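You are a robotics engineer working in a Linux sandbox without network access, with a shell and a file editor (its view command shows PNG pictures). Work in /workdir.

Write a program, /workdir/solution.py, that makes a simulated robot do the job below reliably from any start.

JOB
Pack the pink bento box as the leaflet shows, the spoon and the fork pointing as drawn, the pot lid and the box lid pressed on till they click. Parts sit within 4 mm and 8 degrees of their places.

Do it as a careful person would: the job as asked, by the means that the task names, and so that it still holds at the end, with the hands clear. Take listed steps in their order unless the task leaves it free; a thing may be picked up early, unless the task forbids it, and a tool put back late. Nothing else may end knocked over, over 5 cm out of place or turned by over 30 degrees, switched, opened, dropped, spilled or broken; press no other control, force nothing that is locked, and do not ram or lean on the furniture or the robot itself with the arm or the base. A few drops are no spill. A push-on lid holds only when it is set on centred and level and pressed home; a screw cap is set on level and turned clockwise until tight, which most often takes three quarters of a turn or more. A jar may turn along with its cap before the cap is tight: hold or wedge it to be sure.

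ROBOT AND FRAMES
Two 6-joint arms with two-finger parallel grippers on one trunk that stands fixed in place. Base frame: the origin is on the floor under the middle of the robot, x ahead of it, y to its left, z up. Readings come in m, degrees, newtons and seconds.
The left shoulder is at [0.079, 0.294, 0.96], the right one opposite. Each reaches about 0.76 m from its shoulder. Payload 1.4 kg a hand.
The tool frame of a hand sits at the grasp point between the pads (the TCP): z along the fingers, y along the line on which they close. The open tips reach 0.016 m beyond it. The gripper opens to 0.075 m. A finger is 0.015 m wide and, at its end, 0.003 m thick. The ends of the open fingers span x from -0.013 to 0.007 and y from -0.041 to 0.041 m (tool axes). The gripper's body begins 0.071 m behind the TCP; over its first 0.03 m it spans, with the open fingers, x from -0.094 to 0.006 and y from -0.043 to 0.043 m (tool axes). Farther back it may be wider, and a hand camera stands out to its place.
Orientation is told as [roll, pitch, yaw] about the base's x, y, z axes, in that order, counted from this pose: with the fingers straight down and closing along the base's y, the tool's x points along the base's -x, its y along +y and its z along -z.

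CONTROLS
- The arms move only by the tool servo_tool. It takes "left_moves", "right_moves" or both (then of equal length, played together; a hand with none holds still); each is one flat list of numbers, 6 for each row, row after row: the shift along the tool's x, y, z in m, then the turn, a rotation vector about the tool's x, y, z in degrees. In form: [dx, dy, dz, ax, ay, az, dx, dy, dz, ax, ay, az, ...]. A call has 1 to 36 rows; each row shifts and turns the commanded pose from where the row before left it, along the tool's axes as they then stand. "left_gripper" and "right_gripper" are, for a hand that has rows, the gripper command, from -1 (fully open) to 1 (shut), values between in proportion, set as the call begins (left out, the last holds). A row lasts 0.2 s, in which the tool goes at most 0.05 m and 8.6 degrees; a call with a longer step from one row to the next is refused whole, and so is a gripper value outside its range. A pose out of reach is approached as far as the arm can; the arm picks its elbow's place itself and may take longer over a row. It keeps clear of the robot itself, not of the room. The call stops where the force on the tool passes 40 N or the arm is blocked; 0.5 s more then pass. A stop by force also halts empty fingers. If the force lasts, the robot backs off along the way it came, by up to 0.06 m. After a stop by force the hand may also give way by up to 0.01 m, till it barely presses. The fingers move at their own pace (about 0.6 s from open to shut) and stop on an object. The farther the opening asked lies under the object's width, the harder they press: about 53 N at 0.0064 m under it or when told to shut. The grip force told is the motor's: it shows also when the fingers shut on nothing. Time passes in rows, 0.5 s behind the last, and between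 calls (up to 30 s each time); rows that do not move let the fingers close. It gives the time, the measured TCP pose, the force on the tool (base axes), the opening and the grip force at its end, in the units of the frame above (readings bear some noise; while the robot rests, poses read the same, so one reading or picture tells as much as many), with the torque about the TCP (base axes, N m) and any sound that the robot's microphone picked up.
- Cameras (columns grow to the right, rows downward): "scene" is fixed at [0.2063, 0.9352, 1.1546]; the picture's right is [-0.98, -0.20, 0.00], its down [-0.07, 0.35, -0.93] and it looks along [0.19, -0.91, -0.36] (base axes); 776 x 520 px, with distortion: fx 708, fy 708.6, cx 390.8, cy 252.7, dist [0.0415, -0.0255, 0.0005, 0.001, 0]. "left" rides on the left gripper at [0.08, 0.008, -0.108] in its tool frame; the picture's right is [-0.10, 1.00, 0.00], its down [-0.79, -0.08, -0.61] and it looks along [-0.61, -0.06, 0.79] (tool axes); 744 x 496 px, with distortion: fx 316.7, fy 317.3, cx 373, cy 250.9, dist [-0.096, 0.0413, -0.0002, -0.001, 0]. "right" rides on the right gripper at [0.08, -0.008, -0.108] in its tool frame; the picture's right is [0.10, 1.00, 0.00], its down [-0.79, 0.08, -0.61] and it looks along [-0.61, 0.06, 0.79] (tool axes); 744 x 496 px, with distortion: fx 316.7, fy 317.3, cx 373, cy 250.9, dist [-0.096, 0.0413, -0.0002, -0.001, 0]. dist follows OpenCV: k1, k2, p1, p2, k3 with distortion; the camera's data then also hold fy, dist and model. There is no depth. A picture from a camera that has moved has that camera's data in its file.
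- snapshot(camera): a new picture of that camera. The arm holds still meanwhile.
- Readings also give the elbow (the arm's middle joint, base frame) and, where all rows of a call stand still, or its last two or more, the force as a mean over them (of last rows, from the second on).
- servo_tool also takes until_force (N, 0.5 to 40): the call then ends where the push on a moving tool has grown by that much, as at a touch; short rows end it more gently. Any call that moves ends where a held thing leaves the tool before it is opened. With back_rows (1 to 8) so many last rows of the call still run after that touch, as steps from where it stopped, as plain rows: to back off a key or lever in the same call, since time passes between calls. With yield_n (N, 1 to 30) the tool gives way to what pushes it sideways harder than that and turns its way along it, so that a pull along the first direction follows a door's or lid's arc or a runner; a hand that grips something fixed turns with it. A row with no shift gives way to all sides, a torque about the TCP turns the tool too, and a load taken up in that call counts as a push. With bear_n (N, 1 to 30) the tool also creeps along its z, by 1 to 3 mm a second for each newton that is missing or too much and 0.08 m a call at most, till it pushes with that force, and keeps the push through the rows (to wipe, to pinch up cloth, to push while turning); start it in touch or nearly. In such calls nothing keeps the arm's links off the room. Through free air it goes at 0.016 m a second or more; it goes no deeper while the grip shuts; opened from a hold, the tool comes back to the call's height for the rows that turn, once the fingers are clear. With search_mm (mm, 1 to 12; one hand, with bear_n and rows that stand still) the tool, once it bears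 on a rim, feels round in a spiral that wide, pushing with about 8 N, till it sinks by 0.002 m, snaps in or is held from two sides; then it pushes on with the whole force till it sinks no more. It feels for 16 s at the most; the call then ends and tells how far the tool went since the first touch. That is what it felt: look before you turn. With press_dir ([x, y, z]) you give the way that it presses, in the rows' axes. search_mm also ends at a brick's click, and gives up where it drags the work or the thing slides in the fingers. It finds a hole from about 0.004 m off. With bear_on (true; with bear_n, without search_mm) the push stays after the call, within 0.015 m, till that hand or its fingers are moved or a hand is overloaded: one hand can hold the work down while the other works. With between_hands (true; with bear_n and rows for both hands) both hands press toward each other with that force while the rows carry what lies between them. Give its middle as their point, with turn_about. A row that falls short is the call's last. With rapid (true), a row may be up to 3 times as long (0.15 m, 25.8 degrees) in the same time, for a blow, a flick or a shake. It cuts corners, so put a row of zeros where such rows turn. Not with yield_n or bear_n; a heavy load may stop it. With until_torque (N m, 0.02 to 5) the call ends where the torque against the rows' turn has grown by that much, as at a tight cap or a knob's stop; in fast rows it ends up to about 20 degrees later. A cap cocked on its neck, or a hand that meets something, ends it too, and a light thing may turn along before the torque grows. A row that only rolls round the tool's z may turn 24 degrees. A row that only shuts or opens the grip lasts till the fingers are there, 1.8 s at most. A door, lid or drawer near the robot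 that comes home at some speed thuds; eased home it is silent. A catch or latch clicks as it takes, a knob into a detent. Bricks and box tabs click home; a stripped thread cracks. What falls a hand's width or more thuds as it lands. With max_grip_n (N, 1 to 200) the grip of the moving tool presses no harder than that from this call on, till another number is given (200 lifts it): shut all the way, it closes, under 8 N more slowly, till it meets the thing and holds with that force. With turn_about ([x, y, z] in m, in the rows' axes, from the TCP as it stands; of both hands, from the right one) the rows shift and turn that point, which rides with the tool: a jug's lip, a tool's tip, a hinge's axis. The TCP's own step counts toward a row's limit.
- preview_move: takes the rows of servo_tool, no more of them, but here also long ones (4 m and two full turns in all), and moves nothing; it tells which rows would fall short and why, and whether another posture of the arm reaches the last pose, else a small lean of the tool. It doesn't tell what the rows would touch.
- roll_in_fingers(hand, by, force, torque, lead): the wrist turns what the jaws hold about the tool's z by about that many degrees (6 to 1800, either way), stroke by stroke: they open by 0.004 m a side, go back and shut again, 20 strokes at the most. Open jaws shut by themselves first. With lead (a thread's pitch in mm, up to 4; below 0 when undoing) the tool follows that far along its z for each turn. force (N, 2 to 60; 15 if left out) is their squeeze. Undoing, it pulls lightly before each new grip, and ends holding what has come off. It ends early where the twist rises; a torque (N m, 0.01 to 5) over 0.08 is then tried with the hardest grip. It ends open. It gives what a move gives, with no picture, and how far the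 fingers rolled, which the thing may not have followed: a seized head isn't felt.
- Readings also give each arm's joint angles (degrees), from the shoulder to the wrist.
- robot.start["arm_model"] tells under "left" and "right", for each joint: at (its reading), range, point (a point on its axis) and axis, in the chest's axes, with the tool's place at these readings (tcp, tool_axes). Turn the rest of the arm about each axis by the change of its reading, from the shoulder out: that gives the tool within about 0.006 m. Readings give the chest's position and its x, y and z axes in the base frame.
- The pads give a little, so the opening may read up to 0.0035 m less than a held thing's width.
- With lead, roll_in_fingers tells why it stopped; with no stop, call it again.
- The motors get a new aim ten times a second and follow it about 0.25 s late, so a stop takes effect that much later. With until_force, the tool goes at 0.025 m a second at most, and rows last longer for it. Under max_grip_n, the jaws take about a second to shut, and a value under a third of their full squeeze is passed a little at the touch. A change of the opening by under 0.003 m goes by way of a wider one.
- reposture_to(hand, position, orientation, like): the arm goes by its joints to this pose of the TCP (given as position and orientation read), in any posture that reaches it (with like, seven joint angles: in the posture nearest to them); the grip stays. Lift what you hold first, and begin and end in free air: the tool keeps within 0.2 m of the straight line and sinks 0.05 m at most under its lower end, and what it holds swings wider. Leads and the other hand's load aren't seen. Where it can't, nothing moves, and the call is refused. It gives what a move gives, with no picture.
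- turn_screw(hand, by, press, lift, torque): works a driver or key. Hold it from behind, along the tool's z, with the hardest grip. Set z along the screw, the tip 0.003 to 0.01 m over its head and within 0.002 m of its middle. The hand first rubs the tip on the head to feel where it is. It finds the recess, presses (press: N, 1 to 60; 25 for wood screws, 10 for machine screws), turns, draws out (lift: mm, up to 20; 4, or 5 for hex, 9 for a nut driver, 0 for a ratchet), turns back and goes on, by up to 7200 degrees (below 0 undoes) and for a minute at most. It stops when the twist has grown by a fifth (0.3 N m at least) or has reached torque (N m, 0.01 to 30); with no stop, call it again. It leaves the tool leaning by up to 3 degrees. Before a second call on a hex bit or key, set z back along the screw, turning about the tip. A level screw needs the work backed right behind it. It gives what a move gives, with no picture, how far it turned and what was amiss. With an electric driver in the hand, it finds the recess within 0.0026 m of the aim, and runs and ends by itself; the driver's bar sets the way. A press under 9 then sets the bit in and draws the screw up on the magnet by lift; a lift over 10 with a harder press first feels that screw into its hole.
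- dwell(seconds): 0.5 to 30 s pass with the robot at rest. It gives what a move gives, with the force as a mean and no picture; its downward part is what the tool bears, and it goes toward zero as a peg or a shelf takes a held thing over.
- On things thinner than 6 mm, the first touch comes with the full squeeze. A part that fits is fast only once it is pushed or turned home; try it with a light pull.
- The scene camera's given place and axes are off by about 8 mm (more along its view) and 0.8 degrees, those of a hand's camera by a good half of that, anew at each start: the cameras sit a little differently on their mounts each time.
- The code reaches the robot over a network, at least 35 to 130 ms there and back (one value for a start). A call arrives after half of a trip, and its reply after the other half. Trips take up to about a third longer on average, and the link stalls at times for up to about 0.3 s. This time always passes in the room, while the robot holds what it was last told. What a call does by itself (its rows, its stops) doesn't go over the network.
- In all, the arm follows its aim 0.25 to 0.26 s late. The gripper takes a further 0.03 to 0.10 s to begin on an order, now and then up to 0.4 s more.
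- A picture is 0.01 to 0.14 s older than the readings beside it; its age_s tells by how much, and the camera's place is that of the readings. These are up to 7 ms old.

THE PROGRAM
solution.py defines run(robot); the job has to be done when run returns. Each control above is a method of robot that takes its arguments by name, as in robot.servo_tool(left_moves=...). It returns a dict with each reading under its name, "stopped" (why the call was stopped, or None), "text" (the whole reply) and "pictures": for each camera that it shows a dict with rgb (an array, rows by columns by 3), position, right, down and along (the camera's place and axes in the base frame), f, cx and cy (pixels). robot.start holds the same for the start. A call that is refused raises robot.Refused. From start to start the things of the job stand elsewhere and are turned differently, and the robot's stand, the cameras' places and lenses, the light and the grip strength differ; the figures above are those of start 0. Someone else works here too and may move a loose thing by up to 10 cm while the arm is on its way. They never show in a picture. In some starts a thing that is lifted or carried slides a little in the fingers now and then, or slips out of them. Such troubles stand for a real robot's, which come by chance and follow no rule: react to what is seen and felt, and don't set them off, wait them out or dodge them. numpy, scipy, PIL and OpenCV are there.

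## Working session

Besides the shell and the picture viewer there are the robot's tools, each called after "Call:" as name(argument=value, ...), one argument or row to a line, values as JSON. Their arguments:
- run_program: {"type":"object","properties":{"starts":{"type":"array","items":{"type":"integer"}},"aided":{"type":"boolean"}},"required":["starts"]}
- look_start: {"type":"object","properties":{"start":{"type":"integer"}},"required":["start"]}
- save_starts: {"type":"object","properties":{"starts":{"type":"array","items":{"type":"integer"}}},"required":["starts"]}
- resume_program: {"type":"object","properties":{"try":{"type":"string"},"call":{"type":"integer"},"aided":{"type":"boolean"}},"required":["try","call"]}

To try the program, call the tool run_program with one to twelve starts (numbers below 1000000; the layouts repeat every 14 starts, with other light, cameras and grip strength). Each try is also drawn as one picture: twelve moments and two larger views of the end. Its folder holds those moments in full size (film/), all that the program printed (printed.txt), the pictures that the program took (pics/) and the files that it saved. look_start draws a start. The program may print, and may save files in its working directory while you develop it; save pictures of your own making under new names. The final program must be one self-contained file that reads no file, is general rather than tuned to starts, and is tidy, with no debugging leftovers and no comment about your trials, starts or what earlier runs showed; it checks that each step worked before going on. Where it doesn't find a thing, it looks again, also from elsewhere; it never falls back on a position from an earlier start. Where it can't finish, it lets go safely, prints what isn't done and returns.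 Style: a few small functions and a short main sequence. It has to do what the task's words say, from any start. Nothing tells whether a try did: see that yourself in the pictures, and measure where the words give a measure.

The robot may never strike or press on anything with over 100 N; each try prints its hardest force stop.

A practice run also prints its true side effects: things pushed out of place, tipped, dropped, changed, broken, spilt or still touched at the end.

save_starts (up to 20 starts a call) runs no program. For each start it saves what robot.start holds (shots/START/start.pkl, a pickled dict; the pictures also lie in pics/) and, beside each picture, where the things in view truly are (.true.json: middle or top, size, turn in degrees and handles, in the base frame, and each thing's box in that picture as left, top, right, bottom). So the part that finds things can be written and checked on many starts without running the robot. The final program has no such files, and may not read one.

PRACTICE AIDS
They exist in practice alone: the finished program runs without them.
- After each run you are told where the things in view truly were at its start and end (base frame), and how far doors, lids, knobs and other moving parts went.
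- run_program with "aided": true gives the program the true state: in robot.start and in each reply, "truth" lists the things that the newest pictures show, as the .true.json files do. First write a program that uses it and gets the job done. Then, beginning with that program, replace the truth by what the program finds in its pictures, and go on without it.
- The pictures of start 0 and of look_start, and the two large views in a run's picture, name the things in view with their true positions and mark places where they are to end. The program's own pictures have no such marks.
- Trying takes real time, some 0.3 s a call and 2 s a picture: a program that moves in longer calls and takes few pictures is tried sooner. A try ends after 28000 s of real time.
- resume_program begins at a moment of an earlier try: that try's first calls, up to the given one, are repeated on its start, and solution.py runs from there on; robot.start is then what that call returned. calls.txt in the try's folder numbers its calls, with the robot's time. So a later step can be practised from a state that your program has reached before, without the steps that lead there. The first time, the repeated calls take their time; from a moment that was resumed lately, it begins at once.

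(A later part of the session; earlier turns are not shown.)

```bash
cd /workdir/tmp; ls; ls src; cat src/a_geom.py src/b_shapes.py src/b2_arm.py
```

```text
a.txt
arms14.pkl
arms15.pkl
arms16.pkl
arms17.pkl
arms18.pkl
arms19.pkl
b.txt
base.py
base2.py
build.py
cal.py
cal2.py
cal3.py
cal_a.pkl
cal_b.pkl
det14.pkl
det17.pkl
dev.py
exp.py
finger.pkl
finger.py
fit0.py
harness.py
i1.pkl
i2.pkl
kin.py
leaf.pkl
leaf.py
leaf2.py
lst.py
m1.png
m2.png
models.py
mont.py
obs.pkl
obs.py
src
t.py
t2.py
t3.py
tools.pkl
vis.py
x1.py
x2.py
a_geom.py
b2_arm.py
b_shapes.py
c_vision.py
d_arm.py
e2_scene.py
e_scene.py
"""Packs the bento box as the leaflet shows.

Poses are 4x4 matrices and lengths are metres. A thing's frame lies in the middle of its
underside. Things are found by fitting their outlines to pictures of the hand cameras.
"""
from collections import namedtuple
from itertools import islice, product

import cv2
import numpy as np
from numpy.linalg import inv, norm
from scipy.optimize import least_squares
from scipy.spatial import ConvexHull
from scipy.spatial.transform import Rotation

MM = 0.001
TABLE = 0.745
WORK_AREA = (0.17, 0.95, 0.7)  # nearest and farthest x, widest y
UP = np.array([0.0, 0.0, 1.0])
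DOWNWARD = np.diag([-1.0, 1.0, -1.0, 1.0])


# ---------------------------------------------------------------- geometry

def frame(x=0.0, y=0.0, z=0.0, roll=0.0, pitch=0.0, yaw=0.0):
    pose = np.eye(4)
    pose[:3, :3] = Rotation.from_euler('xyz', [roll, pitch, yaw], degrees=True).as_matrix()
    pose[:3, 3] = x, y, z
    return pose


def motion(step):
    """The pose for a shift and a rotation vector."""
    pose = np.eye(4)
    pose[:3, :3] = cv2.Rodrigues(np.array(step[3:], float))[0]
    pose[:3, 3] = step[:3]
    return pose


def step_of(pose):
    return np.r_[pose[:3, 3], Rotation.from_matrix(pose[:3, :3]).as_rotvec()]


def apply(pose, points):
    return np.asarray(points) @ pose[:3, :3].T + pose[:3, 3]


def unit(vectors):
    return vectors / (norm(vectors, axis=-1, keepdims=True) + 1e-12)


def wrap(degrees, period=360):
    return (degrees + period / 2) % period - period / 2


def yaw_of(pose):
    return np.degrees(np.arctan2(pose[1, 0] - pose[0, 1], pose[0, 0] + pose[1, 1]))


def slant(pose):
    return np.degrees(np.arccos(np.clip(pose[2, 2], -1, 1)))


def levelled(pose):
    return frame(*pose[:3, 3], yaw=yaw_of(pose))


def pointing(x, y, z, yaw, tilt=0.0, lean=0.0):
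    """A tool pose: the fingers point down, tilted ahead and leaning to the left."""
    return frame(x, y, z, yaw=yaw) @ frame(roll=lean) @ frame(pitch=-tilt) @ DOWNWARD


def angles_of(tool):
    """Yaw, tilt and lean of a tool pose."""
    yaw, lean, pitch = Rotation.from_matrix((tool @ DOWNWARD)[:3, :3]).as_euler('ZXY', degrees=True)
    return np.array([yaw, -pitch, lean])


def raised(pose, height):
    return frame(z=height) @ pose


def ring(length, width, radius, z, x=0.0, y=0.0, steps=10):
    """A level rounded rectangle, anticlockwise; given in mm."""
    angle = np.radians(np.arange(4)[:, None] * 90 + np.linspace(0, 90, steps if radius else 1))
    corner = np.array([[1, 1], [-1, 1], [-1, -1], [1, -1]]) * [length / 2 - radius, width / 2 - radius]
    xy = corner[:, None] + radius * np.stack([np.cos(angle), np.sin(angle)], -1) + [x, y]
    return np.c_[xy.reshape(-1, 2), np.full(angle.size, z)] * MM


def disc(diameter, z):
    return ring(diameter, diameter, diameter / 2, z)


def solid(corners):
    """The 22 planes, repeated as needed, that bound a convex body with few faces."""
    return np.resize(np.unique(ConvexHull(corners).equations.round(6), axis=0), (22, 4))


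def block(length, width, radius, low, high, x=0.0, y=0.0):
    return solid(np.vstack([ring(length, width, radius, z, x, y, steps=5) for z in (low, high)]))


def walls(length, width, radius, thickness, height):
    rings = [ring(length - 2 * cut, width - 2 * cut, radius - cut, z, steps=3) for cut in (0, thickness) for z in (0, height)]
    return [solid(np.vstack([r[[i - 1, i]] for r in rings])) for i in range(12)]


def gap(solids, points):
    """About how far each point lies outside the nearest of the solids."""
    return (points @ solids[..., :3].reshape(-1, 3).T + solids[..., 3].ravel()).reshape(
        *points.shape[:-1], *solids.shape[:2]).max(-1).min(-1)


def blocked(solids, eye, points):
    """Whether a solid stands between the eye and each point."""
    start = solids @ np.r_[eye, 1]
    end = np.tensordot(np.c_[points + 4 * MM * unit(eye - points), np.ones(len(points))], solids, (1, 2))
    cross = start / (start - end + 1e-12)
    enter = np.where(start > 0, np.where(end > 0, 9, cross), 0).max(2)
    leave = np.where((start <= 0) & (end > 0), cross, 1).min(2)
    return (enter < leave).any(1)


# ---------------------------------------------------------------- the things

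ANY = (-999, 999)
COLOURS = {  # ranges of hue (degrees), saturation and value
    'pink': ((-40, 15), (0.3, 9), (0.15, 9)),
    'teal': ((60, 196), (0.15, 9), (0.12, 9)),
    'blue': ((170, 250), (0.18, 9), (0.08, 9)),
    'green': ((52, 190), (0.3, 9), (0.07, 9)),
    'yellow': ((33, 64), (0.58, 9), (0.12, 9)),
    'orange': ((17, 35), (0.68, 9), (0.2, 9)),
    'red': ((-30, 20), (0.62, 9), (0.12, 9)),
    'wood': ((16, 42), (0.2, 0.65), (0.3, 9)),
    'cream': (ANY, (-9, 0.4), (0.2, 9)),
    'white': (ANY, (-9, 0.3), (0.22, 9)),
    'dark': (ANY, ANY, (-9, 0.32)),
    'black': (ANY, ANY, (-9, 0.2)),
}
WOOD = np.array([1.0, 0.797, 0.58])

# An edge is the 'outline' of a convex body, a given 'border' of a coloured patch,
# or the 'rim' or 'inner' edge of the top of a wall.
Edge = namedtuple('Edge', 'kind colour corners')
# size and corner radius in mm; period: the turn in degrees after which it looks the same
Kind = namedtuple('Kind', 'size corner period colours edges')


def body(colour, *rings):
    return Edge('outline', colour, np.vstack(rings))


def prism(colour, length, width, radius, low, high, x=0.0, bevel=0.0):
    return body(colour, *[ring(length - 2 * cut, width - 2 * cut, radius - cut, z, x) for cut, z in
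                          ((bevel, low), (0, low + bevel), (0, high - bevel), (bevel, high))])


def handle(colour):
    return prism(colour, 86, 14, 7, 0, 11.6, x=18.3, bevel=1.5)


SHEET = frame(x=-0.1255, roll=63) @ frame(y=0.1485)  # the leaflet's face, from under its last drawing
KINDS = {
    'box': Kind((176, 116, 58), 18, 180, ['pink'], [
        body('pink', ring(173, 113, 16.5, 0), ring(176, 116, 18, 1.5), ring(176, 116, 18, 58)),
        Edge('rim', 'pink', ring(176, 116, 18, 58)), Edge('inner', 'pink', ring(170, 110, 15, 58))]),
    'long divider': Kind((109, 11, 36), 0, 180, ['white'], [prism('white', 109, 3, 0, 0, 36)]),
    'short divider': Kind((82, 3, 36), 0, 180, ['teal'], [prism('teal', 82, 3, 0, 0, 36)]),
    'roll': Kind((34, 34, 28), 17, 0, ['black', 'white'], [
        prism('black', 33.8, 33.8, 16.9, 0, 28, bevel=0.5), Edge('border', 'white', disc(32, 28))]),
    'pot': Kind((32, 32, 21), 16, 0, ['white', 'black'], [
        prism('white', 32, 32, 16, 0, 21, bevel=0.6), Edge('inner', 'white', disc(26, 21))]),
    'cup': Kind((44, 44, 22), 22, 0, ['yellow'], [
        body('yellow', disc(35.5, 0), disc(43.5, 22)), Edge('inner', 'yellow', disc(39.5, 22))]),
    'pot lid': Kind((34, 34, 16), 17, 0, ['green'], [
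        body('green', disc(24, 0), disc(34, 6), disc(34, 13.5), disc(30, 15.5))]),
    'tomato': Kind((27, 27, 24), 13.5, 0, ['red'], [
        body('red', *[disc(27 * np.cos(a), 12 + 12.5 * np.sin(a)) for a in np.radians(np.arange(-75, 76, 15))])]),
    'deck': Kind((168, 108, 17), 14, 180, ['cream'], [body('cream', ring(168, 108, 14, 3))]),
    'fork': Kind((122, 22, 12), 7, 360, ['orange'], [handle('orange'), prism('orange', 37, 22, 0, 4.5, 8, x=-42.5)]),
    'spoon': Kind((123, 26, 12), 7, 360, ['blue'], [
        handle('blue'), body('blue', disc(25.5, 7.5) * [1.45, 1, 1] - [43 * MM, 0, 0])]),
    'lid': Kind((185, 125, 27), 22, 180, ['teal'], [
        body('teal', ring(184, 124, 22, 0), ring(184, 124, 22, 8.5), ring(176, 116, 18, 12.5)),
        body('white', ring(52, 16, 8, 12.5), ring(52, 16, 8, 25.3), ring(49, 13, 6.5, 26.8))]),
    'blue tray': Kind((260, 300, 14), 17, 180, ['blue'], [prism('blue', 260, 300, 17, 0, 13, bevel=1.5)]),
    'yellow tray': Kind((260, 300, 12), 17, 180, ['yellow'], [prism('yellow', 260, 300, 17, 0, 11.5, bevel=1.5)]),
    'leaflet': Kind((101, 32, 72), 0, 360, ['teal'], [body('teal', apply(SHEET, ring(101, 69.5, 12, 0, 125.5, -102)))]),
}
SOLIDS = {name: [block(*kind.size[:2], kind.corner, 0, kind.size[2])] for name, kind in KINDS.items()} | {
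    'box': walls(176, 116, 18, 3, 58),
    'long divider': [block(109, 3, 0, 0, 36), block(8, 11, 0, 0, 36)],
    'deck': [block(168, 108, 14, 0, 3), block(44, 6, 0, 0, 17),
             *[block(4, 3, 0, 0, 9, x, y) for x, y in product((-16, 16), (-39.5, -20.5, 20.5, 39.5))]],
    'fork': [block(86, 14, 7, 0, 12, x=18.3), block(37, 22, 0, 0, 8, x=-42.5)],
    'spoon': [block(86, 14, 7, 0, 12, x=18.3), block(37, 26, 12, 0, 8, x=-43)],
    'lid': [block(184, 124, 22, 0, 12.5), block(52, 16, 8, 0, 27)],
    'blue tray': walls(260, 300, 17, 5, 13),
    'yellow tray': walls(260, 300, 17, 5, 12),
    'leaflet': [block(420, 297, 0, -120, 0) @ inv(SHEET)],
}


class Thing:
    def __init__(self, name, pose):
        self.name, self.kind, self.pose = name, KINDS[name], pose

    def solids(self):
        return np.array(SOLIDS[self.name]) @ inv(self.pose)

    def corners(self):
        if self.name == 'leaflet':
            return apply(self.pose @ SHEET, ring(430, 300, 0, 0))
        return apply(self.pose, np.vstack([edge.corners for edge in self.kind.edges]))


# ---------------------------------------------------------------- the arms' build

SHOULDER_AHEAD, UPPER_ARM, FOREARM, WRIST_LINK = 0.02, 0.264, 0.2523, 0.0742
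WRIST_IN_TOOL = np.array([-0.044, 0.0, -0.1665])
JOINT_RANGES = np.array([[-26, 175], [16, 158], [-72, 99.5], [-85, 85], [-113, 113]])  # rise, bend, wrist, swing, roll
OPEN = 0.075
# Slices through one finger in tool axes and mm: z, x from and to, thickness at these two
FINGER = [(16, -5.4, 6.8, 2.5, 2.8), (-11, -29, 7, 5, 7.4), (-35, -50, 7.2, 12, 17.2), (-48, -88, 7.3, 16, 22.5),
          (-58, -88, 7.4, 27, 27)]
PALM = [((-95, 7), (-45, 45), (-100, -58)), ((-100, -15), (-32, 32), (-200, -100)), ((70, 102), (-22, 22), (-130, -100))]
Posture = namedtuple('Posture', 'slack points axes')


def posture(base, tool):
    """The degrees left to the nearest joint limit at a tool pose, and the joints' points and axes."""
    wrist = apply(tool, WRIST_IN_TOOL)
    out = unit((wrist - base) * [1, 1, 0])
    side = np.array([-out[1], out[0], 0])
    swing = tool[:3, 2] @ side
    link = unit(tool[:3, 2] - swing * side)
    shoulder, knuckle = base + SHOULDER_AHEAD * out, wrist - WRIST_LINK * link
    span = knuckle - shoulder
    cosine = (span @ span - UPPER_ARM ** 2 - FOREARM ** 2) / (2 * UPPER_ARM * FOREARM)
    bend = np.arccos(np.clip(cosine, -1, 1))
    rise = np.arctan2(span[2], span @ out) + np.arctan2(FOREARM * np.sin(bend), UPPER_ARM + FOREARM * np.cos(bend))
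    elbow = shoulder + UPPER_ARM * (np.cos(rise) * out + np.sin(rise) * UP)
    hinge = np.cross(link, side)
    angles = np.degrees([rise, bend, rise - bend - np.arctan2(link[2], link @ out), np.arcsin(swing),
                         np.arctan2(hinge @ tool[:3, 1], -hinge @ tool[:3, 0])])
    slack = min((angles - JOINT_RANGES[:, 0]).min(), (JOINT_RANGES[:, 1] - angles).min())
    return Posture(slack, np.array([base, shoulder, elbow, knuckle, wrist, wrist]),
                   np.array([UP, side, side, side, hinge, tool[:3, 2]]))


def hand_parts(opening):
    """The eight corners of each convex part of a hand, in tool axes."""
    slices = [np.array([(back, 0, z), (back, thin, z), (front, 0, z), (front, thick, z)]) * MM + [0, opening / 2, 0]
              for z, back, front, thin, thick in FINGER]
    fingers = [np.vstack(pair) * [1, side, 1] for pair in zip(slices, slices[1:]) for side in (1, -1)]
    return fingers + [np.array(list(product(*spans)))[[0, 2, 4, 6, 1, 3, 5, 7]] * MM for spans in PALM]


def hand_points(opening):
    """Points along the edges of a hand's parts."""
    ends = [(0, 4), (1, 5), (2, 6), (3, 7), (0, 2), (1, 3), (4, 6), (5, 7)]
    return np.vstack([np.linspace(part[a], part[b], 6 if a + 4 == b else 4) for part in hand_parts(opening) for a, b in ends])
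```

```bash
cd /workdir/tmp; cat src/c_vision.py src/d_arm.py
```

```text
# ---------------------------------------------------------------- vision

Fit = namedtuple('Fit', 'pose score seen covariance')


def doubt(across, height, slanting, turning):
    """The covariance of a pose that may be off by so many mm and degrees."""
    return np.diag(np.r_[np.array([across, across, height]) * MM, np.radians([slanting, slanting, turning])] ** 2)


def tint(rgb, colour):
    """How well each pixel has the named colour, from 0 to 1."""
    hsv = cv2.cvtColor(np.clip(rgb / 255, 0, 1).astype('f4'), cv2.COLOR_RGB2HSV)
    values = (hsv[..., 0] + 60) % 360 - 60, hsv[..., 1], hsv[..., 2]
    result = 1
    for value, (low, high), soft in zip(values, COLOURS[colour], (4, 0.08, 0.06)):
        result = result * np.clip(np.minimum(value - low, high - value) / soft + 0.5, 0, 1)
    return result


class View:
    """A picture of a hand camera, with the camera's pose and the pixels that are hidden."""

    def __init__(self, picture, pose, gains=1):
        self.rgb = (picture['rgb'] * gains).astype('f4')
        self.focal = np.array([picture['f'], picture['fy']])
        self.centre = np.array([picture['cx'], picture['cy']])
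        self.dist = np.array(picture['dist'], float)
        self.pose = pose
        self.free = np.zeros(self.rgb.shape[:2], 'u1')
        self.free[4:-4, 4:-4] = 1
        self.blockers = np.zeros((0, 22, 4))
        self.layers = {}

    def layer(self, colour):
        if colour not in self.layers:
            self.layers[colour] = tint(self.rgb, colour)
        return self.layers[colour]

    def project(self, points):
        local = apply(inv(self.pose), points)
        xy = local[..., :2] / np.maximum(local[..., 2:], 1e-3)
        x, y = xy[..., 0], xy[..., 1]
        k1, k2, p1, p2, _ = self.dist
        r2 = np.minimum(x * x + y * y, 4)
        shear = 2 * np.clip(x * y, -2, 2)
        bent = xy * (1 + k1 * r2 + k2 * r2 * r2)[..., None] + np.stack(
            [p1 * shear + p2 * (r2 + 2 * np.minimum(x * x, 4)), p2 * shear + p1 * (r2 + 2 * np.minimum(y * y, 4))], -1)
        return np.clip(bent * self.focal + self.centre, -5000, 5000)

    def read(self, layer, pixels):
        column, row = np.moveaxis(np.rint(pixels).astype(int), -1, 0)
        return layer[np.clip(row, 0, layer.shape[0] - 1), np.clip(column, 0, layer.shape[1] - 1)]

    def sees(self, points, others=()):
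        inside = (abs(self.project(points) - self.centre) < self.centre - 12).all(1)
        return inside & ~blocked(np.concatenate([self.blockers, *others]), self.pose[:3, 3], points)

    def hide(self, corners):
        """Leaves what this convex body covers out of searches."""
        hull = cv2.convexHull(self.project(outline(corners, self.pose[:3, 3])[0]).astype('i4'))
        cv2.fillConvexPoly(self.free, hull, 0)
        cv2.polylines(self.free, [hull], True, 0, 7)


def trace(corners, eye, most=300):
    """Points along a closed line, evenly spaced as seen from the eye, and its direction there."""
    edges = np.roll(corners, -1, 0) - corners
    sight = unit(corners - eye)
    length = norm(np.roll(sight, -1, 0) - sight, axis=1) + 1e-9
    end = np.cumsum(length)
    count = int(np.clip(end[-1] / 0.008, 32, most))
    at = (np.arange(count) + 0.5) * end[-1] / count
    i = np.searchsorted(end, at)
    return corners[i] + edges[i] * (1 - (end[i] - at) / length[i])[:, None], unit(edges[i])


def outline(corners, eye, most=300):
    """The silhouette of a convex body, anticlockwise as seen from the eye."""
    ahead = unit(unit(corners - eye).mean(0))
    side = unit(np.cross(ahead, [0.31, 0.17, 0.93]))
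    local = (corners - eye) @ np.c_[side, np.cross(side, ahead), ahead]
    flat = local[:, :2] / np.maximum(local[:, 2:], 1e-3)
    return trace(corners[cv2.convexHull(flat.astype('f4'), returnPoints=False).ravel()], eye, most)


def edge_marks(view, pose, edge, reach, others):
    """Scans across one edge of a model. Gives its points, their normals, and the marks on each scan."""
    eye = (inv(pose) @ view.pose)[:3, 3]
    points, along = (outline if edge.kind == 'outline' else trace)(edge.corners, eye)
    if edge.kind == 'rim':
        facing = (np.cross(along, UP) * unit(eye - points)).sum(1) > 0.12
        points, along = points[facing], along[facing]
    pixels = view.project(apply(pose, points))
    tangent = unit(view.project(apply(pose, points + 1e-4 * along)) - pixels)
    shown = view.sees(apply(pose, points), others)
    points, pixels, tangent = points[shown], pixels[shown], tangent[shown]
    normal = tangent[:, ::-1] * [-1, 1]
    offset = np.arange(-reach - 2.5, reach + 2.6, 0.5)
    if not len(points):
        return points, normal, *np.zeros((2, 0, len(offset) - 10)), shown
    scan = pixels[:, None] + normal[:, None] * offset[:, None]
    rgb = sum(cv2.remap(view.rgb, (scan + k * tangent[:, None]).astype('f4'), None, cv2.INTER_CUBIC,
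                        borderMode=cv2.BORDER_REPLICATE) for k in (-1, 0, 1)) / 3
    member = tint(rgb, edge.colour)
    inside, outside = member[:, 1:-9], member[:, 9:-1]
    light = (np.maximum(rgb, 0) / 255) ** 2.2
    change = (light[:, 2:] - light[:, :-2])[:, 3:-3]
    if edge.kind in ('outline', 'border'):
        steep, plausible = norm(change, axis=2), inside * (1 - 0.97 * outside)
    elif edge.kind == 'rim':
        steep, plausible = np.maximum(-change.sum(2), 0) / 1.7, 0.7 * inside * outside
    else:
        steep, plausible = norm(change, axis=2), 0.7 * outside
    before, peak, after = steep[:, :-2], steep[:, 1:-1], steep[:, 2:]
    faint = 0.055 * (abs(rgb).max(2)[:, 5:-5] / 255 + 0.17) ** 2.2
    weight = plausible * (peak >= before) * (peak > after) * peak ** 2 / (peak ** 2 + faint ** 2)
    place = offset[5:-5] + 0.25 * np.clip((before - after) / np.minimum(before - 2 * peak + after, -1e-9), -1, 1)
    weight *= view.read(view.free, scan[:, 5:-5]) >= view.read(view.free, pixels)[:, None]
    return points, normal, place + (pixels * normal).sum(1)[:, None], weight, shown


def fit(view, edges, guess, covariance, reach=12, others=()):
    """Refines a pose till the model's edges lie on the picture's.

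    The covariance is that of the guess, along and about its own axes; others are solids in the way.
    """
    prior = inv(covariance)
    pose = guess
    for span in [s for s in (48, 24, 24, 12, 12, 6, 3, 2) if s <= reach]:
        marks = [edge_marks(view, pose, e, span, others) for e in edges if span < 12 or e.kind in ('outline', 'border')]
        points, normal, place, weight, shown = map(np.concatenate, zip(*marks))
        if len(points) < 8:
            return Fit(guess, 0.0, 0.0, covariance)
        for blur in span * np.array([0.6, 0.45, 0.35, 0.3]):
            across = [(view.project(apply(pose, points + 1e-5 * d)) * normal).sum(1) for d in np.eye(4, 3, -1)]
            slope = (np.array(across[1:]) - across[0]).T / 1e-5
            jacobian = np.c_[slope, np.cross(points, slope)]
            miss = place - across[0][:, None]
            match = weight * np.exp(-0.5 * (miss / blur) ** 2)
            share = match / (match.sum(1, keepdims=True) + 0.1) / (0.8 + 0.5 * blur) ** 2
            information = jacobian.T @ (jacobian * share.sum(1, keepdims=True)) + prior
            pull = jacobian.T @ (share * miss).sum(1) - prior @ step_of(inv(guess) @ pose)
            pose = pose @ motion(np.linalg.solve(information, pull))
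    score = np.minimum((weight * np.exp(-0.5 * miss ** 2)).max(1) / 0.6, 1).mean()
    return Fit(pose, score, shown.mean(), inv(information))


def candidates(view, kind, centre, radius):
    """Upright poses near the centre where the thing's colour fills its footprint, the best first."""
    bodies = [edge.corners for edge in kind.edges if edge.colour == kind.colours[0] and edge.kind == 'outline']
    step = np.clip(kind.size[0] / 30, 2.5, 8) * MM
    half = int(kind.size[0] * 0.75 * MM / step) + 4
    radius += half * step
    x = np.arange(max(centre[0] - radius, WORK_AREA[0]), min(centre[0] + radius, WORK_AREA[1]), step)
    y = np.arange(max(centre[1] - radius, -WORK_AREA[2]), min(centre[1] + radius, WORK_AREA[2]), step)
    grid = np.stack(np.meshgrid(x, y, [centre[2]]), -1)[:, :, 0]
    layer = np.max([view.layer(colour) for colour in kind.colours], 0)
    filled = shown = 1
    for height in (bodies[0][:, 2].min() + 4 * MM, bodies[0][:, 2].max() - 4 * MM):
        pixels = view.project(grid + UP * height).astype('f4')
        filled = np.minimum(filled, cv2.remap(layer, pixels, None, cv2.INTER_LINEAR))
        shown = np.minimum(shown, cv2.remap(view.free, pixels, None, cv2.INTER_NEAREST))
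    signed = ((2 * filled - 1) * shown).astype('f4')
    yaws, scores = np.arange(0, kind.period or 1, 6), []
    for yaw in yaws:
        shape = np.zeros((2 * half + 1,) * 2, 'u1')
        for corners in bodies:
            cells = apply(frame(yaw=yaw), corners)[:, :2] / step + half
            cv2.fillConvexPoly(shape, cv2.convexHull(np.rint(16 * cells).astype('i4')), 1, shift=4)
        inside = (shape - cv2.erode(shape, None, iterations=3)).astype('f4')
        outside = (cv2.dilate(shape, None, iterations=3) - cv2.dilate(shape, None)).astype('f4')
        scores.append(cv2.filter2D(signed, -1, inside / inside.sum() - outside / outside.sum(),
                                   borderType=cv2.BORDER_CONSTANT) / 2)
    scores = np.array(scores) * (norm(grid - centre, axis=2) < radius - half * step)
    while scores.max() > 0.25:
        turn, row, column = np.unravel_index(scores.argmax(), scores.shape)
        yield frame(*grid[row, column], yaw=yaws[turn])
        near = norm(grid - grid[row, column], axis=2) < max(0.02, kind.size[0] * MM / 3)
        scores[(abs(wrap(yaws - yaws[turn])) < (90 if kind.period == 360 else 999))[:, None, None] & near] = 0


# ---------------------------------------------------------------- an arm

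TRAVEL_HEIGHT = TABLE + 0.135
Shot = namedtuple('Shot', 'arm picture hands')  # hands: each arm's read pose and opening


class Trouble(Exception):
    """A step did not work."""


class Arm:
    """One arm with its camera. Poses are true ones, unless they are called read."""

    def __init__(self, robot, name, state):
        self.robot, self.name, self.state = robot, name, state
        self.side = 1 if name == 'left' else -1
        self.base = np.array([0.06, 0.3 * self.side, 0.96])
        along, right = unit(np.array([[-0.609, -0.06 * self.side, 0.791], [-0.0977 * self.side, 0.9952, 0]]))
        self.mount = frame(0.08, 0.008 * self.side, -0.108)
        self.mount[:3, :3] = Rotation.from_matrix(np.c_[right, np.cross(along, right), along]).as_matrix()
        self.errors = np.zeros(9)  # of the joints' readings, and a shift
        self.gains = np.ones(3)
        self.other = None

    def reading(self, what):
        return self.state[f'{self.name}_{what}']

    @property
    def read_pose(self):
        return frame(*self.reading('position'), *self.reading('orientation')) @ DOWNWARD

    @property
    def pose(self):
        return self.corrected(self.read_pose)

    @property
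    def opening(self):
        return self.reading('gripper_width')

    def leverage(self, read):
        """How each of the errors shifts and turns the tool."""
        _, points, axes = posture(self.base, read)
        return np.c_[np.r_[np.cross(axes, read[:3, 3] - points).T, axes.T], np.eye(6, 3)]

    def corrected(self, read, change=None):
        change = self.leverage(read) @ self.errors if change is None else change
        pose = motion(change) @ read
        pose[:3, 3] = read[:3, 3] + change[:3]
        return pose

    def aim(self, pose):
        """What the readings tell when the tool is truly at the pose."""
        read = pose
        for _ in range(3):
            read = self.corrected(pose, -self.leverage(read) @ self.errors)
        return read

    def slack(self, pose):
        return posture(self.base, self.corrected(pose, -self.leverage(pose) @ self.errors)).slack

    def drawn_in(self, pose):
        """The pose, moved toward the shoulder till the arm reaches it with ease."""
        inward = frame(*unit((self.base - pose[:3, 3]) * [1, 1, 0]) * 0.005)
        for steps in range(50):
            nearer = np.linalg.matrix_power(inward, steps) @ pose
            if self.slack(nearer) > 5:
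                return nearer
        return pose

    def send(self, rows, opening=None, **options):
        if opening is not None:
            options[f'{self.name}_gripper'] = float(np.clip(1 - 2 * opening / OPEN, -1, 1))
        for first in range(0, len(rows), 36):
            moves = np.ravel(rows[first:first + 36]).tolist()
            self.state.update(self.robot.servo_tool(**{f'{self.name}_moves': moves}, **options))
            if self.state['stopped']:
                return False
        return True

    def rows(self, poses, stride=0.045):
        rows, at = [], self.read_pose
        for goal in map(self.aim, poses):
            step = step_of(inv(at) @ goal)
            count = int(max(norm(step[:3]) / stride, np.degrees(norm(step[3:])) / 8)) + 1
            rows += [np.r_[step[:3] @ motion(step * i / count)[:3, :3], np.degrees(step[3:])] / count for i in range(count)]
            at = goal
        return rows

    def follow(self, *poses, stride=0.045, **options):
        """Moves in straight lines; tells whether nothing stopped it."""
        return self.send(self.rows(poses, stride), **options)

    def polar(self, pose):
        x, y, _ = pose[:3, 3] - self.base
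        return np.r_[np.hypot(x, y), np.arctan2(y, x), pose[2, 3], angles_of(pose)]

    def travel(self, *goals, **options):
        """Goes up, round the shoulder above all things, and down through the goals."""
        start, end = self.polar(self.pose), self.polar(goals[0])
        above = [np.r_[p[:2], max(p[2], TRAVEL_HEIGHT), p[3:]] for p in (start, end)]
        if abs(start[1] - end[1]) > 0.15:
            above[1:1] = [np.r_[min(p[0], 0.5), p[1:]] for p in above]
        way = [p for a, b in zip(above, above[1:])
               for p in np.linspace(a, b, int((abs(b - a) / [0.04, 0.08, 0.04, 7, 7, 7]).max()) + 2)[:-1]]
        way = [pointing(self.base[0] + r * np.cos(a), self.base[1] + r * np.sin(a), *rest) for r, a, *rest in way + above[-1:]]
        return self.follow(*map(self.drawn_in, way), *goals, **options)

    def park(self):
        self.travel(pointing(0.25, 0.33 * self.side, 1.0, 0, 10))

    def shoot(self):
        picture = self.robot.snapshot(camera=self.name)['pictures'][self.name]
        return Shot(self, picture, {arm: (arm.read_pose, arm.opening) for arm in (self, self.other)})

    def view(self, shot=None):
        """A new picture, or the given one, with both hands marked as being in the way."""
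        shot = shot or self.shoot()
        tools = {arm: arm.corrected(read) for arm, (read, _) in shot.hands.items()}
        view = View(shot.picture, tools[self] @ self.mount, self.gains)
        parts = [apply(tools[arm], part) for arm, (_, opening) in shot.hands.items() for part in hand_parts(opening)]
        parts = [part for part in parts if apply(inv(view.pose), part)[:, 2].min() > 0.01]
        view.blockers = np.array([solid(part) for part in parts])
        for part in parts:
            view.hide(part)
        return view
```

```bash
cd /workdir/tmp; cat src/e_scene.py src/e2_scene.py; cat build.py; cat src/harness.py src/x1.py src/x2.py 2>/dev/null || cat harness.py x1.py x2.py; cat dev.py t.py
```

```text
# ---------------------------------------------------------------- calibration

SURVEY = [(0.27, 0.36, 1.02, 10, 0), (0.45, 0.36, 1.03, 8, 20), (0.43, 0.17, 1.03, -25, 20),
          (0.39, 0.25, 1.0, -75, 10), (0.28, 0.15, 1.02, -35, 3)]  # of the left hand: x, y, z, yaw, tilt
FINGER_OUTLINE = np.array([(7.25, 21.2, -45), (6.95, 7.44, -11.2), (6.8, 2.76, 16), (6.8, 0, 16), (-5.4, 0, 16),
                           (-31.1, 0.9, -14)]) * MM + [0, OPEN / 2, 0]
LANDMARKS = ['box', 'deck', 'lid', 'blue tray', 'yellow tray']
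MIDDLE = np.array([0.5, 0.0, TABLE + 2 * MM])


def calibrate_camera(arm, shots):
    """Finds how the camera sits from the outlines of the open fingers, and its colour cast from the table."""
    picture = dict(shots[0].picture, rgb=np.mean([shot.picture['rgb'] for shot in shots], 0))
    edges = [Edge('border', 'dark', apply(inv(arm.mount), (FINGER_OUTLINE * [1, side, 1])[::side])) for side in (1, -1)]
    view = View(picture, np.eye(4), 150 / np.median(picture['rgb'].max(2)))
    fits = [fit(view, edges, frame(x, y), doubt(5, 5, 0.3, 0.3)) for x, y in product((-0.006, 0, 0.006), repeat=2)]
    arm.mount = arm.mount @ inv(max(fits, key=lambda f: f.score).pose)
    view = arm.view(shots[0])
    table = np.array(list(product(np.arange(0.33, 0.7, 0.005), np.arange(-0.3, 0.55, 0.005) * arm.side, [TABLE])))
    colours = view.read(view.rgb, view.project(table[view.sees(table)]))
    colours = colours[tint(colours[None], 'wood')[0] > 0.5]
    gains = WOOD / np.median(colours / colours[:, :1], 0)
    arm.gains = gains / gains.max()


def quality(found):
    return found.score * min(found.seen / 0.8, 1)


def sightings(view, name, covariance, centre=MIDDLE, radius=0.7, most=3):
    kind = KINDS[name]
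    return [fit(view, kind.edges, guess, covariance, 12 if kind.size[0] > 100 else 6)
            for guess in islice(candidates(view, kind, centre, radius), most)]


def calibrate_arms(arms, shots):
    """Finds the joints' errors with which the large things lie level and alike in all pictures."""
    seen, places = [], {}
    for shot in shots:
        view, read = shot.arm.view(shot), shot.hands[shot.arm][0]
        for name in LANDMARKS:
            best = max(sightings(view, name, doubt(20, 15, 4, 8), most=2), key=quality, default=None)
            if best and quality(best) > 0.68 and best.seen > 0.6:
                weight = np.linalg.cholesky(inv(4 * best.covariance + doubt(1, 1, 0.25, 0.25))).T
                seen.append((shot.arm, read, shot.arm.leverage(read), name, inv(shot.arm.corrected(read)) @ best.pose, weight))
                places.setdefault(name, []).append(np.r_[best.pose[:2, 3], yaw_of(best.pose)])
    names = list(places)
    nearest = [min(p, key=lambda a: norm(np.array(p)[:, :2] - a[:2], axis=1).sum()) for p in places.values()]

    def misfit(values):
        errors = dict(zip(arms, values[:18].reshape(2, 9)))
        poses = {name: frame(x, y, TABLE + 4 * MM * (name in ('deck', 'lid')), yaw=np.degrees(turn))
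                 for name, (x, y, turn) in zip(names, values[18:].reshape(-1, 3))}
        misses = []
        for arm, read, leverage, name, relative, weight in seen:
            miss = inv(arm.corrected(read, leverage @ errors[arm]) @ relative) @ poses[name]
            misses.append(weight @ step_of(miss if miss[0, 0] > 0 else miss @ frame(yaw=180)))
        for arm in arms:
            misses += [errors[arm][:6] / np.radians([0.5, 0.5, 0.7, 4, 3, 3]), resting[arm] @ errors[arm] / (2.5 * MM)]
        return np.concatenate(misses)

    resting = {arm: arm.leverage(pointing(0.3, arm.base[1], 0.97, 0))[:3] for arm in arms}
    guess = np.r_[arms[0].errors, arms[1].errors, np.ravel(np.array(nearest) * [1, 1, np.pi / 180])]
    values = least_squares(misfit, guess, loss='soft_l1', f_scale=2, x_scale=0.01, max_nfev=25).x
    for arm, errors in zip(arms, values[:18].reshape(2, 9)):
        arm.errors = errors


# ---------------------------------------------------------------- the scene

SEARCH_ORDER = ['leaflet', 'blue tray', 'yellow tray', 'box', 'lid', 'deck', 'roll', 'tomato', 'cup', 'short divider',
                'pot lid', 'fork', 'spoon', 'pot', 'long divider']
TABLE_TOP = block(2000, 2000, 0, -50, 0) @ frame(z=-TABLE)


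def bear_side(view, box, others):
    """Evidence that the bear, which is yellower than the box, is on the wall toward -y."""
    evidence = 0
    for turn in (0, 180):
        wall = box.pose @ frame(yaw=turn) @ frame(y=-0.058, z=0.028)
        eye = (inv(wall) @ view.pose)[:3, 3]
        spots = apply(wall, [(x + dx, 0, dz) for x in (0, -0.03, 0.03) for dx, dz in product((-0.004, 0, 0.004), repeat=2)])
        if -eye[1] > 0.15 * norm(eye) and view.sees(spots, [others]).all():
            red, green, blue = view.read(view.rgb, view.project(spots)).reshape(3, 9, 3).mean(1).T
            hue = 60 * (green - blue) / np.maximum(red - np.minimum(green, blue), 1)
            evidence += (-1 if turn else 1) * -eye[1] / norm(eye) ** 2 * np.clip(hue[0] - hue[1:].mean() - 6, -6, 6)
    return evidence


class Scene:
    """The arms, and the things as they were last seen."""

    def __init__(self, robot):
        state = dict(robot.start)
        self.arms = left, right = [Arm(robot, name, state) for name in ('left', 'right')]
        left.other, right.other = right, left
        self.things = []

    def named(self, name):
        return [thing for thing in self.things if thing.name == name]

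    @property
    def box(self):
        return self.named('box')[0]

    def solids(self, near, within, *but):
        """The table and the things about a point."""
        return np.concatenate([TABLE_TOP[None]] + [
            thing.solids() for thing in self.things if thing not in but and
            (thing.name == 'leaflet' or norm(thing.pose[:2, 3] - near[:2]) < within + thing.kind.size[0] * 0.8 * MM)])

    def standing(self, pose):
        """The pose set upright on the table or on a tray."""
        on_tray = any((abs((inv(tray.pose) @ pose)[:2, 3]) < [0.13, 0.15]).all()
                      for tray in self.named('blue tray') + self.named('yellow tray'))
        return frame(*pose[:2, 3], TABLE + 4 * MM * on_tray, yaw=yaw_of(pose))

    def tour(self, poses):
        shots = []
        for arm in self.arms:
            arm.other.park()
            for x, y, z, yaw, tilt in poses:
                arm.travel(pointing(x, y * arm.side, z, yaw * arm.side, tilt), opening=OPEN)
                shots.append(arm.shoot())
            arm.park()
        return shots

    def gather(self, views, name):
        """Adds the things of a kind that are still missing and that the pictures agree on."""
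        missing = (4 if name == 'roll' else 1) - len(self.named(name))
        found = [(quality(f) ** 4 / norm(f.pose[:3, 3] - view.pose[:3, 3]) ** 2, f) for view in views if missing
                 for f in sightings(view, name, doubt(10, 3, 0.7, 6), most=missing + 2) if quality(f) > 0.5]

        def support(pose):
            return [(weight, f.pose) for weight, f in found if norm(f.pose[:2, 3] - pose[:2, 3]) < 0.018
                    and abs(wrap(yaw_of(f.pose) - yaw_of(pose), KINDS[name].period or 1)) < 20]

        for _, best in sorted(found, key=lambda item: -item[0] - sum(weight for weight, _ in support(item[1].pose))):
            taken = [thing for thing in self.things if 'tray' not in thing.name and 'tray' not in name
                     and gap(thing.solids(), best.pose[None, :3, 3] + 3 * MM * UP)[0] < 4 * MM]
            if missing and quality(best) > 0.6 and not taken:
                weights, poses = zip(*support(best.pose))
                pose = frame(*np.average(poses, 0, weights)[:3, 3], yaw=yaw_of(best.pose))
                self.things.append(Thing(name, self.standing(pose)))
                missing -= 1

    def take_stock(self, shots):
        views = [shot.arm.view(shot) for shot in shots]
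        for name in SEARCH_ORDER:
            self.gather(views, name)
            for thing, view in product(self.named(name), views):
                if name in ('leaflet', 'box', 'lid', 'deck', 'roll'):
                    view.hide(thing.corners())
        return views

    def orient_box(self, views):
        box = self.box
        if sum(bear_side(view, box, self.solids(box.pose[:3, 3], 0.2, box)) for view in views) < 0:
            box.pose = box.pose @ frame(yaw=180)
import sys,glob
src=''.join(open(f).read() for f in sorted(glob.glob('/workdir/tmp/src/[a-h]*_*.py')))
if len(sys.argv)>1:
    src+='\n\n'+open('/workdir/tmp/harness.py').read()+''.join(open('/workdir/tmp/'+f).read() for f in sys.argv[1:])
compile(src,'solution.py','exec');open('/workdir/solution.py','w').write(src);print(len(src.splitlines()),'lines')
import pickle, time, os
np.set_printoptions(suppress=True,linewidth=200,precision=1,legacy='1.25')
NAME={'pink bento box':'box','long white divider':'long divider','short teal divider':'short divider','rice roll':'roll','white sauce pot':'pot','yellow fluted cup':'cup','green pot lid':'pot lid','cherry tomato':'tomato','cream cutlery deck':'deck','orange baby fork':'fork','blue baby spoon':'spoon','teal bento lid':'lid','blue tray':'blue tray','yellow tray':'yellow tray','bento box leaflet':'leaflet'}
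def tpose(t): return frame(*t['centre'][:2],t['foot_top_z'][0],yaw=t['yaw'])
def e6(M): return step_of(M)*np.r_[[1e3]*3,[57.3]*3]
def p6(M): return np.r_[M[:3,3]*1e3,angles_of(M)]
class Spy:
    Refused=Exception
    def __init__(s,robot): s.r=robot;s.start=robot.start;s.n=0;s.calls=[];s.shots=[];s.truth=None;s.scene=None;s.Refused=robot.Refused
    def __getattr__(s,name):
        def call(**k):
            r=getattr(s.r,name)(**k);s.n+=1
            s.calls.append((s.n,name,k,{a:b for a,b in r.items() if a!='pictures'}))
            if name=='snapshot':
                s.truth=r.get('truth');s.shots.append(dict(n=s.n,cam=k['camera'],pic=r['pictures'][k['camera']],truth=s.truth,**dump(s.scene)))
            return r
        return call
def dump(sc): return dict(read={k:v for k,v in sc.arms[0].state.items() if k not in('pictures','truth')},arms=[(a.mount,a.errors,a.gains) for a in sc.arms],things=[(t.name,t.pose.copy()) for t in sc.things])
def restore(sc,d):
    for a,(m,e,g) in zip(sc.arms,d['arms']): a.mount,a.errors,a.gains=m,e,g
    sc.things=[Thing(n,p) for n,p in d['things']]
def finish(spy): pickle.dump(dict(calls=spy.calls,shots=spy.shots,end=dump(spy.scene)),open('log.pkl','wb'))
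def compare(sc,T):
    out=[]
    for th in sc.things:
        c=[t for t in T if NAME.get(t['name'])==th.name]
        if not c: out.append(f'{th.name} ?');continue
        t=min(c,key=lambda t:norm(th.pose[:2,3]-t['centre'][:2]));e=e6(inv(tpose(t))@th.pose)
        out.append(f"{th.name} {norm(e[:2]):.0f}"+(f"/z{e[2]:.0f}" if abs(e[2])>1 else '')+(f"/{wrap(e[5],360 if th.name=='box' else th.kind.period):.0f}" if th.kind.period else ''))
    print(len(out),', '.join(out))
def run(robot):
    print('files',os.getcwd(),os.path.exists('/workdir/tmp/build.py'),list(robot.start))
    spy=Spy(robot);sc=spy.scene=Scene(spy);t0=time.time()
    shots=sc.tour(SURVEY)
    for a in sc.arms: calibrate_camera(a,[x for x in shots if x.arm is a])
    for _ in range(2): calibrate_arms(sc.arms,shots)
    views=sc.take_stock(shots);sc.orient_box(views);compare(sc,[t for s in spy.shots for t in s['truth']]);print(spy.n,time.time()-t0,sc.arms[0].state['time'])
    rng=np.random.default_rng(0)
    for a,yaw in((sc.arms[0],0),(sc.arms[0],-90),(sc.arms[1],0)):
        G=pointing(.42,0,.86,yaw,20);a.travel(raised(G,.04),G)
        err=lambda g:(a.pose-g)[:3,3]*1e3
        print(a.name,yaw,'arrive',err(G),angles_of(a.pose))
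        for mode in('plain','half','again'):
            for k in range(4):
                g=frame(*rng.uniform(-.004,.004,2),0)@G;out=[]
                for i in range(6 if mode!='again' else 4):
                    if mode=='plain': a.follow(g)
                    if mode=='half': a.follow(a.pose@motion(step_of(inv(a.pose)@g)*.6))
                    if mode=='again': a.follow(raised(g,.015),g)
                    out.append(str(err(g)))
                print('  ',mode,*out,e6(inv(g)@a.pose)[3:])
        a.park()
    print(a.state['text'])
    finish(spy)
def run(robot):
    cv2.setNumThreads(1)
    spy=Spy(robot);sc=spy.scene=Scene(spy);t0=time.process_time()
    shots=sc.tour(SURVEY)
    for a in sc.arms: calibrate_camera(a,[x for x in shots if x.arm is a])
    for _ in range(2): calibrate_arms(sc.arms,shots)
    views=sc.take_stock(shots);sc.orient_box(views);compare(sc,[t for s in spy.shots for t in s['truth']]);print(spy.n,round(time.process_time()-t0))
    finish(spy)
import sys,pickle,glob,time
sys.path.insert(0,'/workdir/tmp')
for f in sorted(glob.glob('/workdir/tmp/src/[a-g]*_*.py')): exec(compile(open(f).read(),f,'exec'))
cv2.setNumThreads(1)
np.set_printoptions(suppress=True,linewidth=180,precision=2,legacy='1.25')
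def tool_of(read,h): return frame(*read[h+'_position'],*read[h+'_orientation'])@DOWNWARD
def crop(v,pose,edges,size=300,label='',others=(),pad=1.15):
    u=v.project(apply(pose,np.vstack([e.corners for e in edges]))).clip([0,0],[744,496]);c=(u.min(0)+u.max(0))/2;w=max((u.max(0)-u.min(0)).max()*pad+16,50);sc=size/w
    im=cv2.warpAffine(np.clip(v.rgb,0,255).astype('u1'),np.array([[sc,0,size/2-c[0]*sc],[0,sc,size/2-c[1]*sc]]),(size,size),flags=cv2.INTER_CUBIC)
    for e in edges:
        P=edge_marks(v,pose,e,2,others)[0]
        for u in (v.project(apply(pose,P))-c)*sc+size/2: cv2.circle(im,(int(u[0]*8),int(u[1]*8)),6,(0,255,0) if e.colour not in('green','teal') else (255,0,255),-1,cv2.LINE_AA,3)
    im=np.ascontiguousarray(im[::-1,::-1]);cv2.putText(im,label,(3,14),0,.45,(0,0,0),3);cv2.putText(im,label,(3,14),0,.45,(255,255,255),1);return im
def sheet(ims,cols,f='/workdir/tmp/m0.png'):
    ims=list(ims)+[np.zeros_like(ims[0])]*(-len(ims)%cols)
    cv2.imwrite(f,np.vstack([np.hstack(ims[i:i+cols]) for i in range(0,len(ims),cols)])[...,::-1])
def tpose(t): return frame(*t['centre'][:2],t['foot_top_z'][0],yaw=t['yaw'])
def e6(M): return step_of(M)*np.r_[[1e3]*3,[57.3]*3]
def hsv(c): return cv2.cvtColor(np.array(c,'f4').reshape(1,-1,3)/255,cv2.COLOR_RGB2HSV)[0]
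_LOG={}
def load(s,run='010'):
    if (s,run) not in _LOG: _LOG[s,run]=pickle.load(open(f'/workdir/runs/{run}_start{s}/log.pkl','rb'))
    return _LOG[s,run]
def mkarms():
    A=[Arm(None,h,{}) for h in('left','right')];A[0].other,A[1].other=A[1],A[0];return A
def mkshot(A,l): 
    return Shot([a for a in A if a.name==l['cam']][0],l['pic'],{a:(tool_of(l['read'],a.name),l['read'][a.name+'_gripper_width']) for a in A})
NAME={'pink bento box':'box','long white divider':'long divider','short teal divider':'short divider','rice roll':'roll','white sauce pot':'pot','yellow fluted cup':'cup','green pot lid':'pot lid','cherry tomato':'tomato','cream cutlery deck':'deck','orange baby fork':'fork','blue baby spoon':'spoon','teal bento lid':'lid','blue tray':'blue tray','yellow tray':'yellow tray','bento box leaflet':'leaflet'}
def calarms(s):
    A=mkarms()
    for a,(m,e,g) in zip(A,pickle.load(open(f'/workdir/tmp/arms{s}.pkl','rb'))): a.mount,a.errors,a.gains=m,e,g
    return A
def rectify(v,M,xs,ys,sc=5):
    U,V=np.meshgrid(np.arange(*xs,1/sc),np.arange(ys[1],ys[0],-1/sc));uv=v.project(apply(M,np.stack([U,V,0*U],-1)*MM)).astype('f4')
    im=cv2.remap(np.clip(v.rgb,0,255).astype('u1'),uv,None,cv2.INTER_CUBIC)
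    for x in range(xs[0]//10*10,xs[1],10):
        for y in range(ys[0]//10*10,ys[1],10): cv2.circle(im,(int((x-xs[0])*sc),int((ys[1]-y)*sc)),1 if x and y else 2,(255,0,0),-1)
    return im
from dev import *
class R: start={}
for s in map(int,sys.argv[1:]):
    sc=Scene(R);sc.arms=A=calarms(s);L=load(s);shots=[mkshot(A,l) for l in L if l['tag']=='survey'];t0=time.time()
    views=sc.take_stock(shots);sc.orient_box(views);print(s,round(time.time()-t0),'s',np.array([bear_side(v,sc.box,sc.solids(sc.box.pose[:3,3],.2,sc.box)) for v in views]))
    T=[t for l in L[:10] for t in l['truth']];out=[]
    for th in sc.things:
        c=[t for t in T if NAME[t['name']]==th.name]
        if not c: out.append(f'{th.name} {th.pose[:2,3]} {yaw_of(th.pose):.0f}');continue
        t=min(c,key=lambda t:norm(th.pose[:2,3]-t['centre'][:2]));e=e6(inv(tpose(t))@th.pose)
        out.append(f"{th.name} {norm(e[:2]):.0f}"+(f"/z{e[2]:.0f}" if abs(e[2])>1 else '')+(f"/{wrap(e[5],360 if th.name=='box' else th.kind.period):.0f}" if th.kind.period else ''))
    print('  ',len(out),', '.join(out))
```

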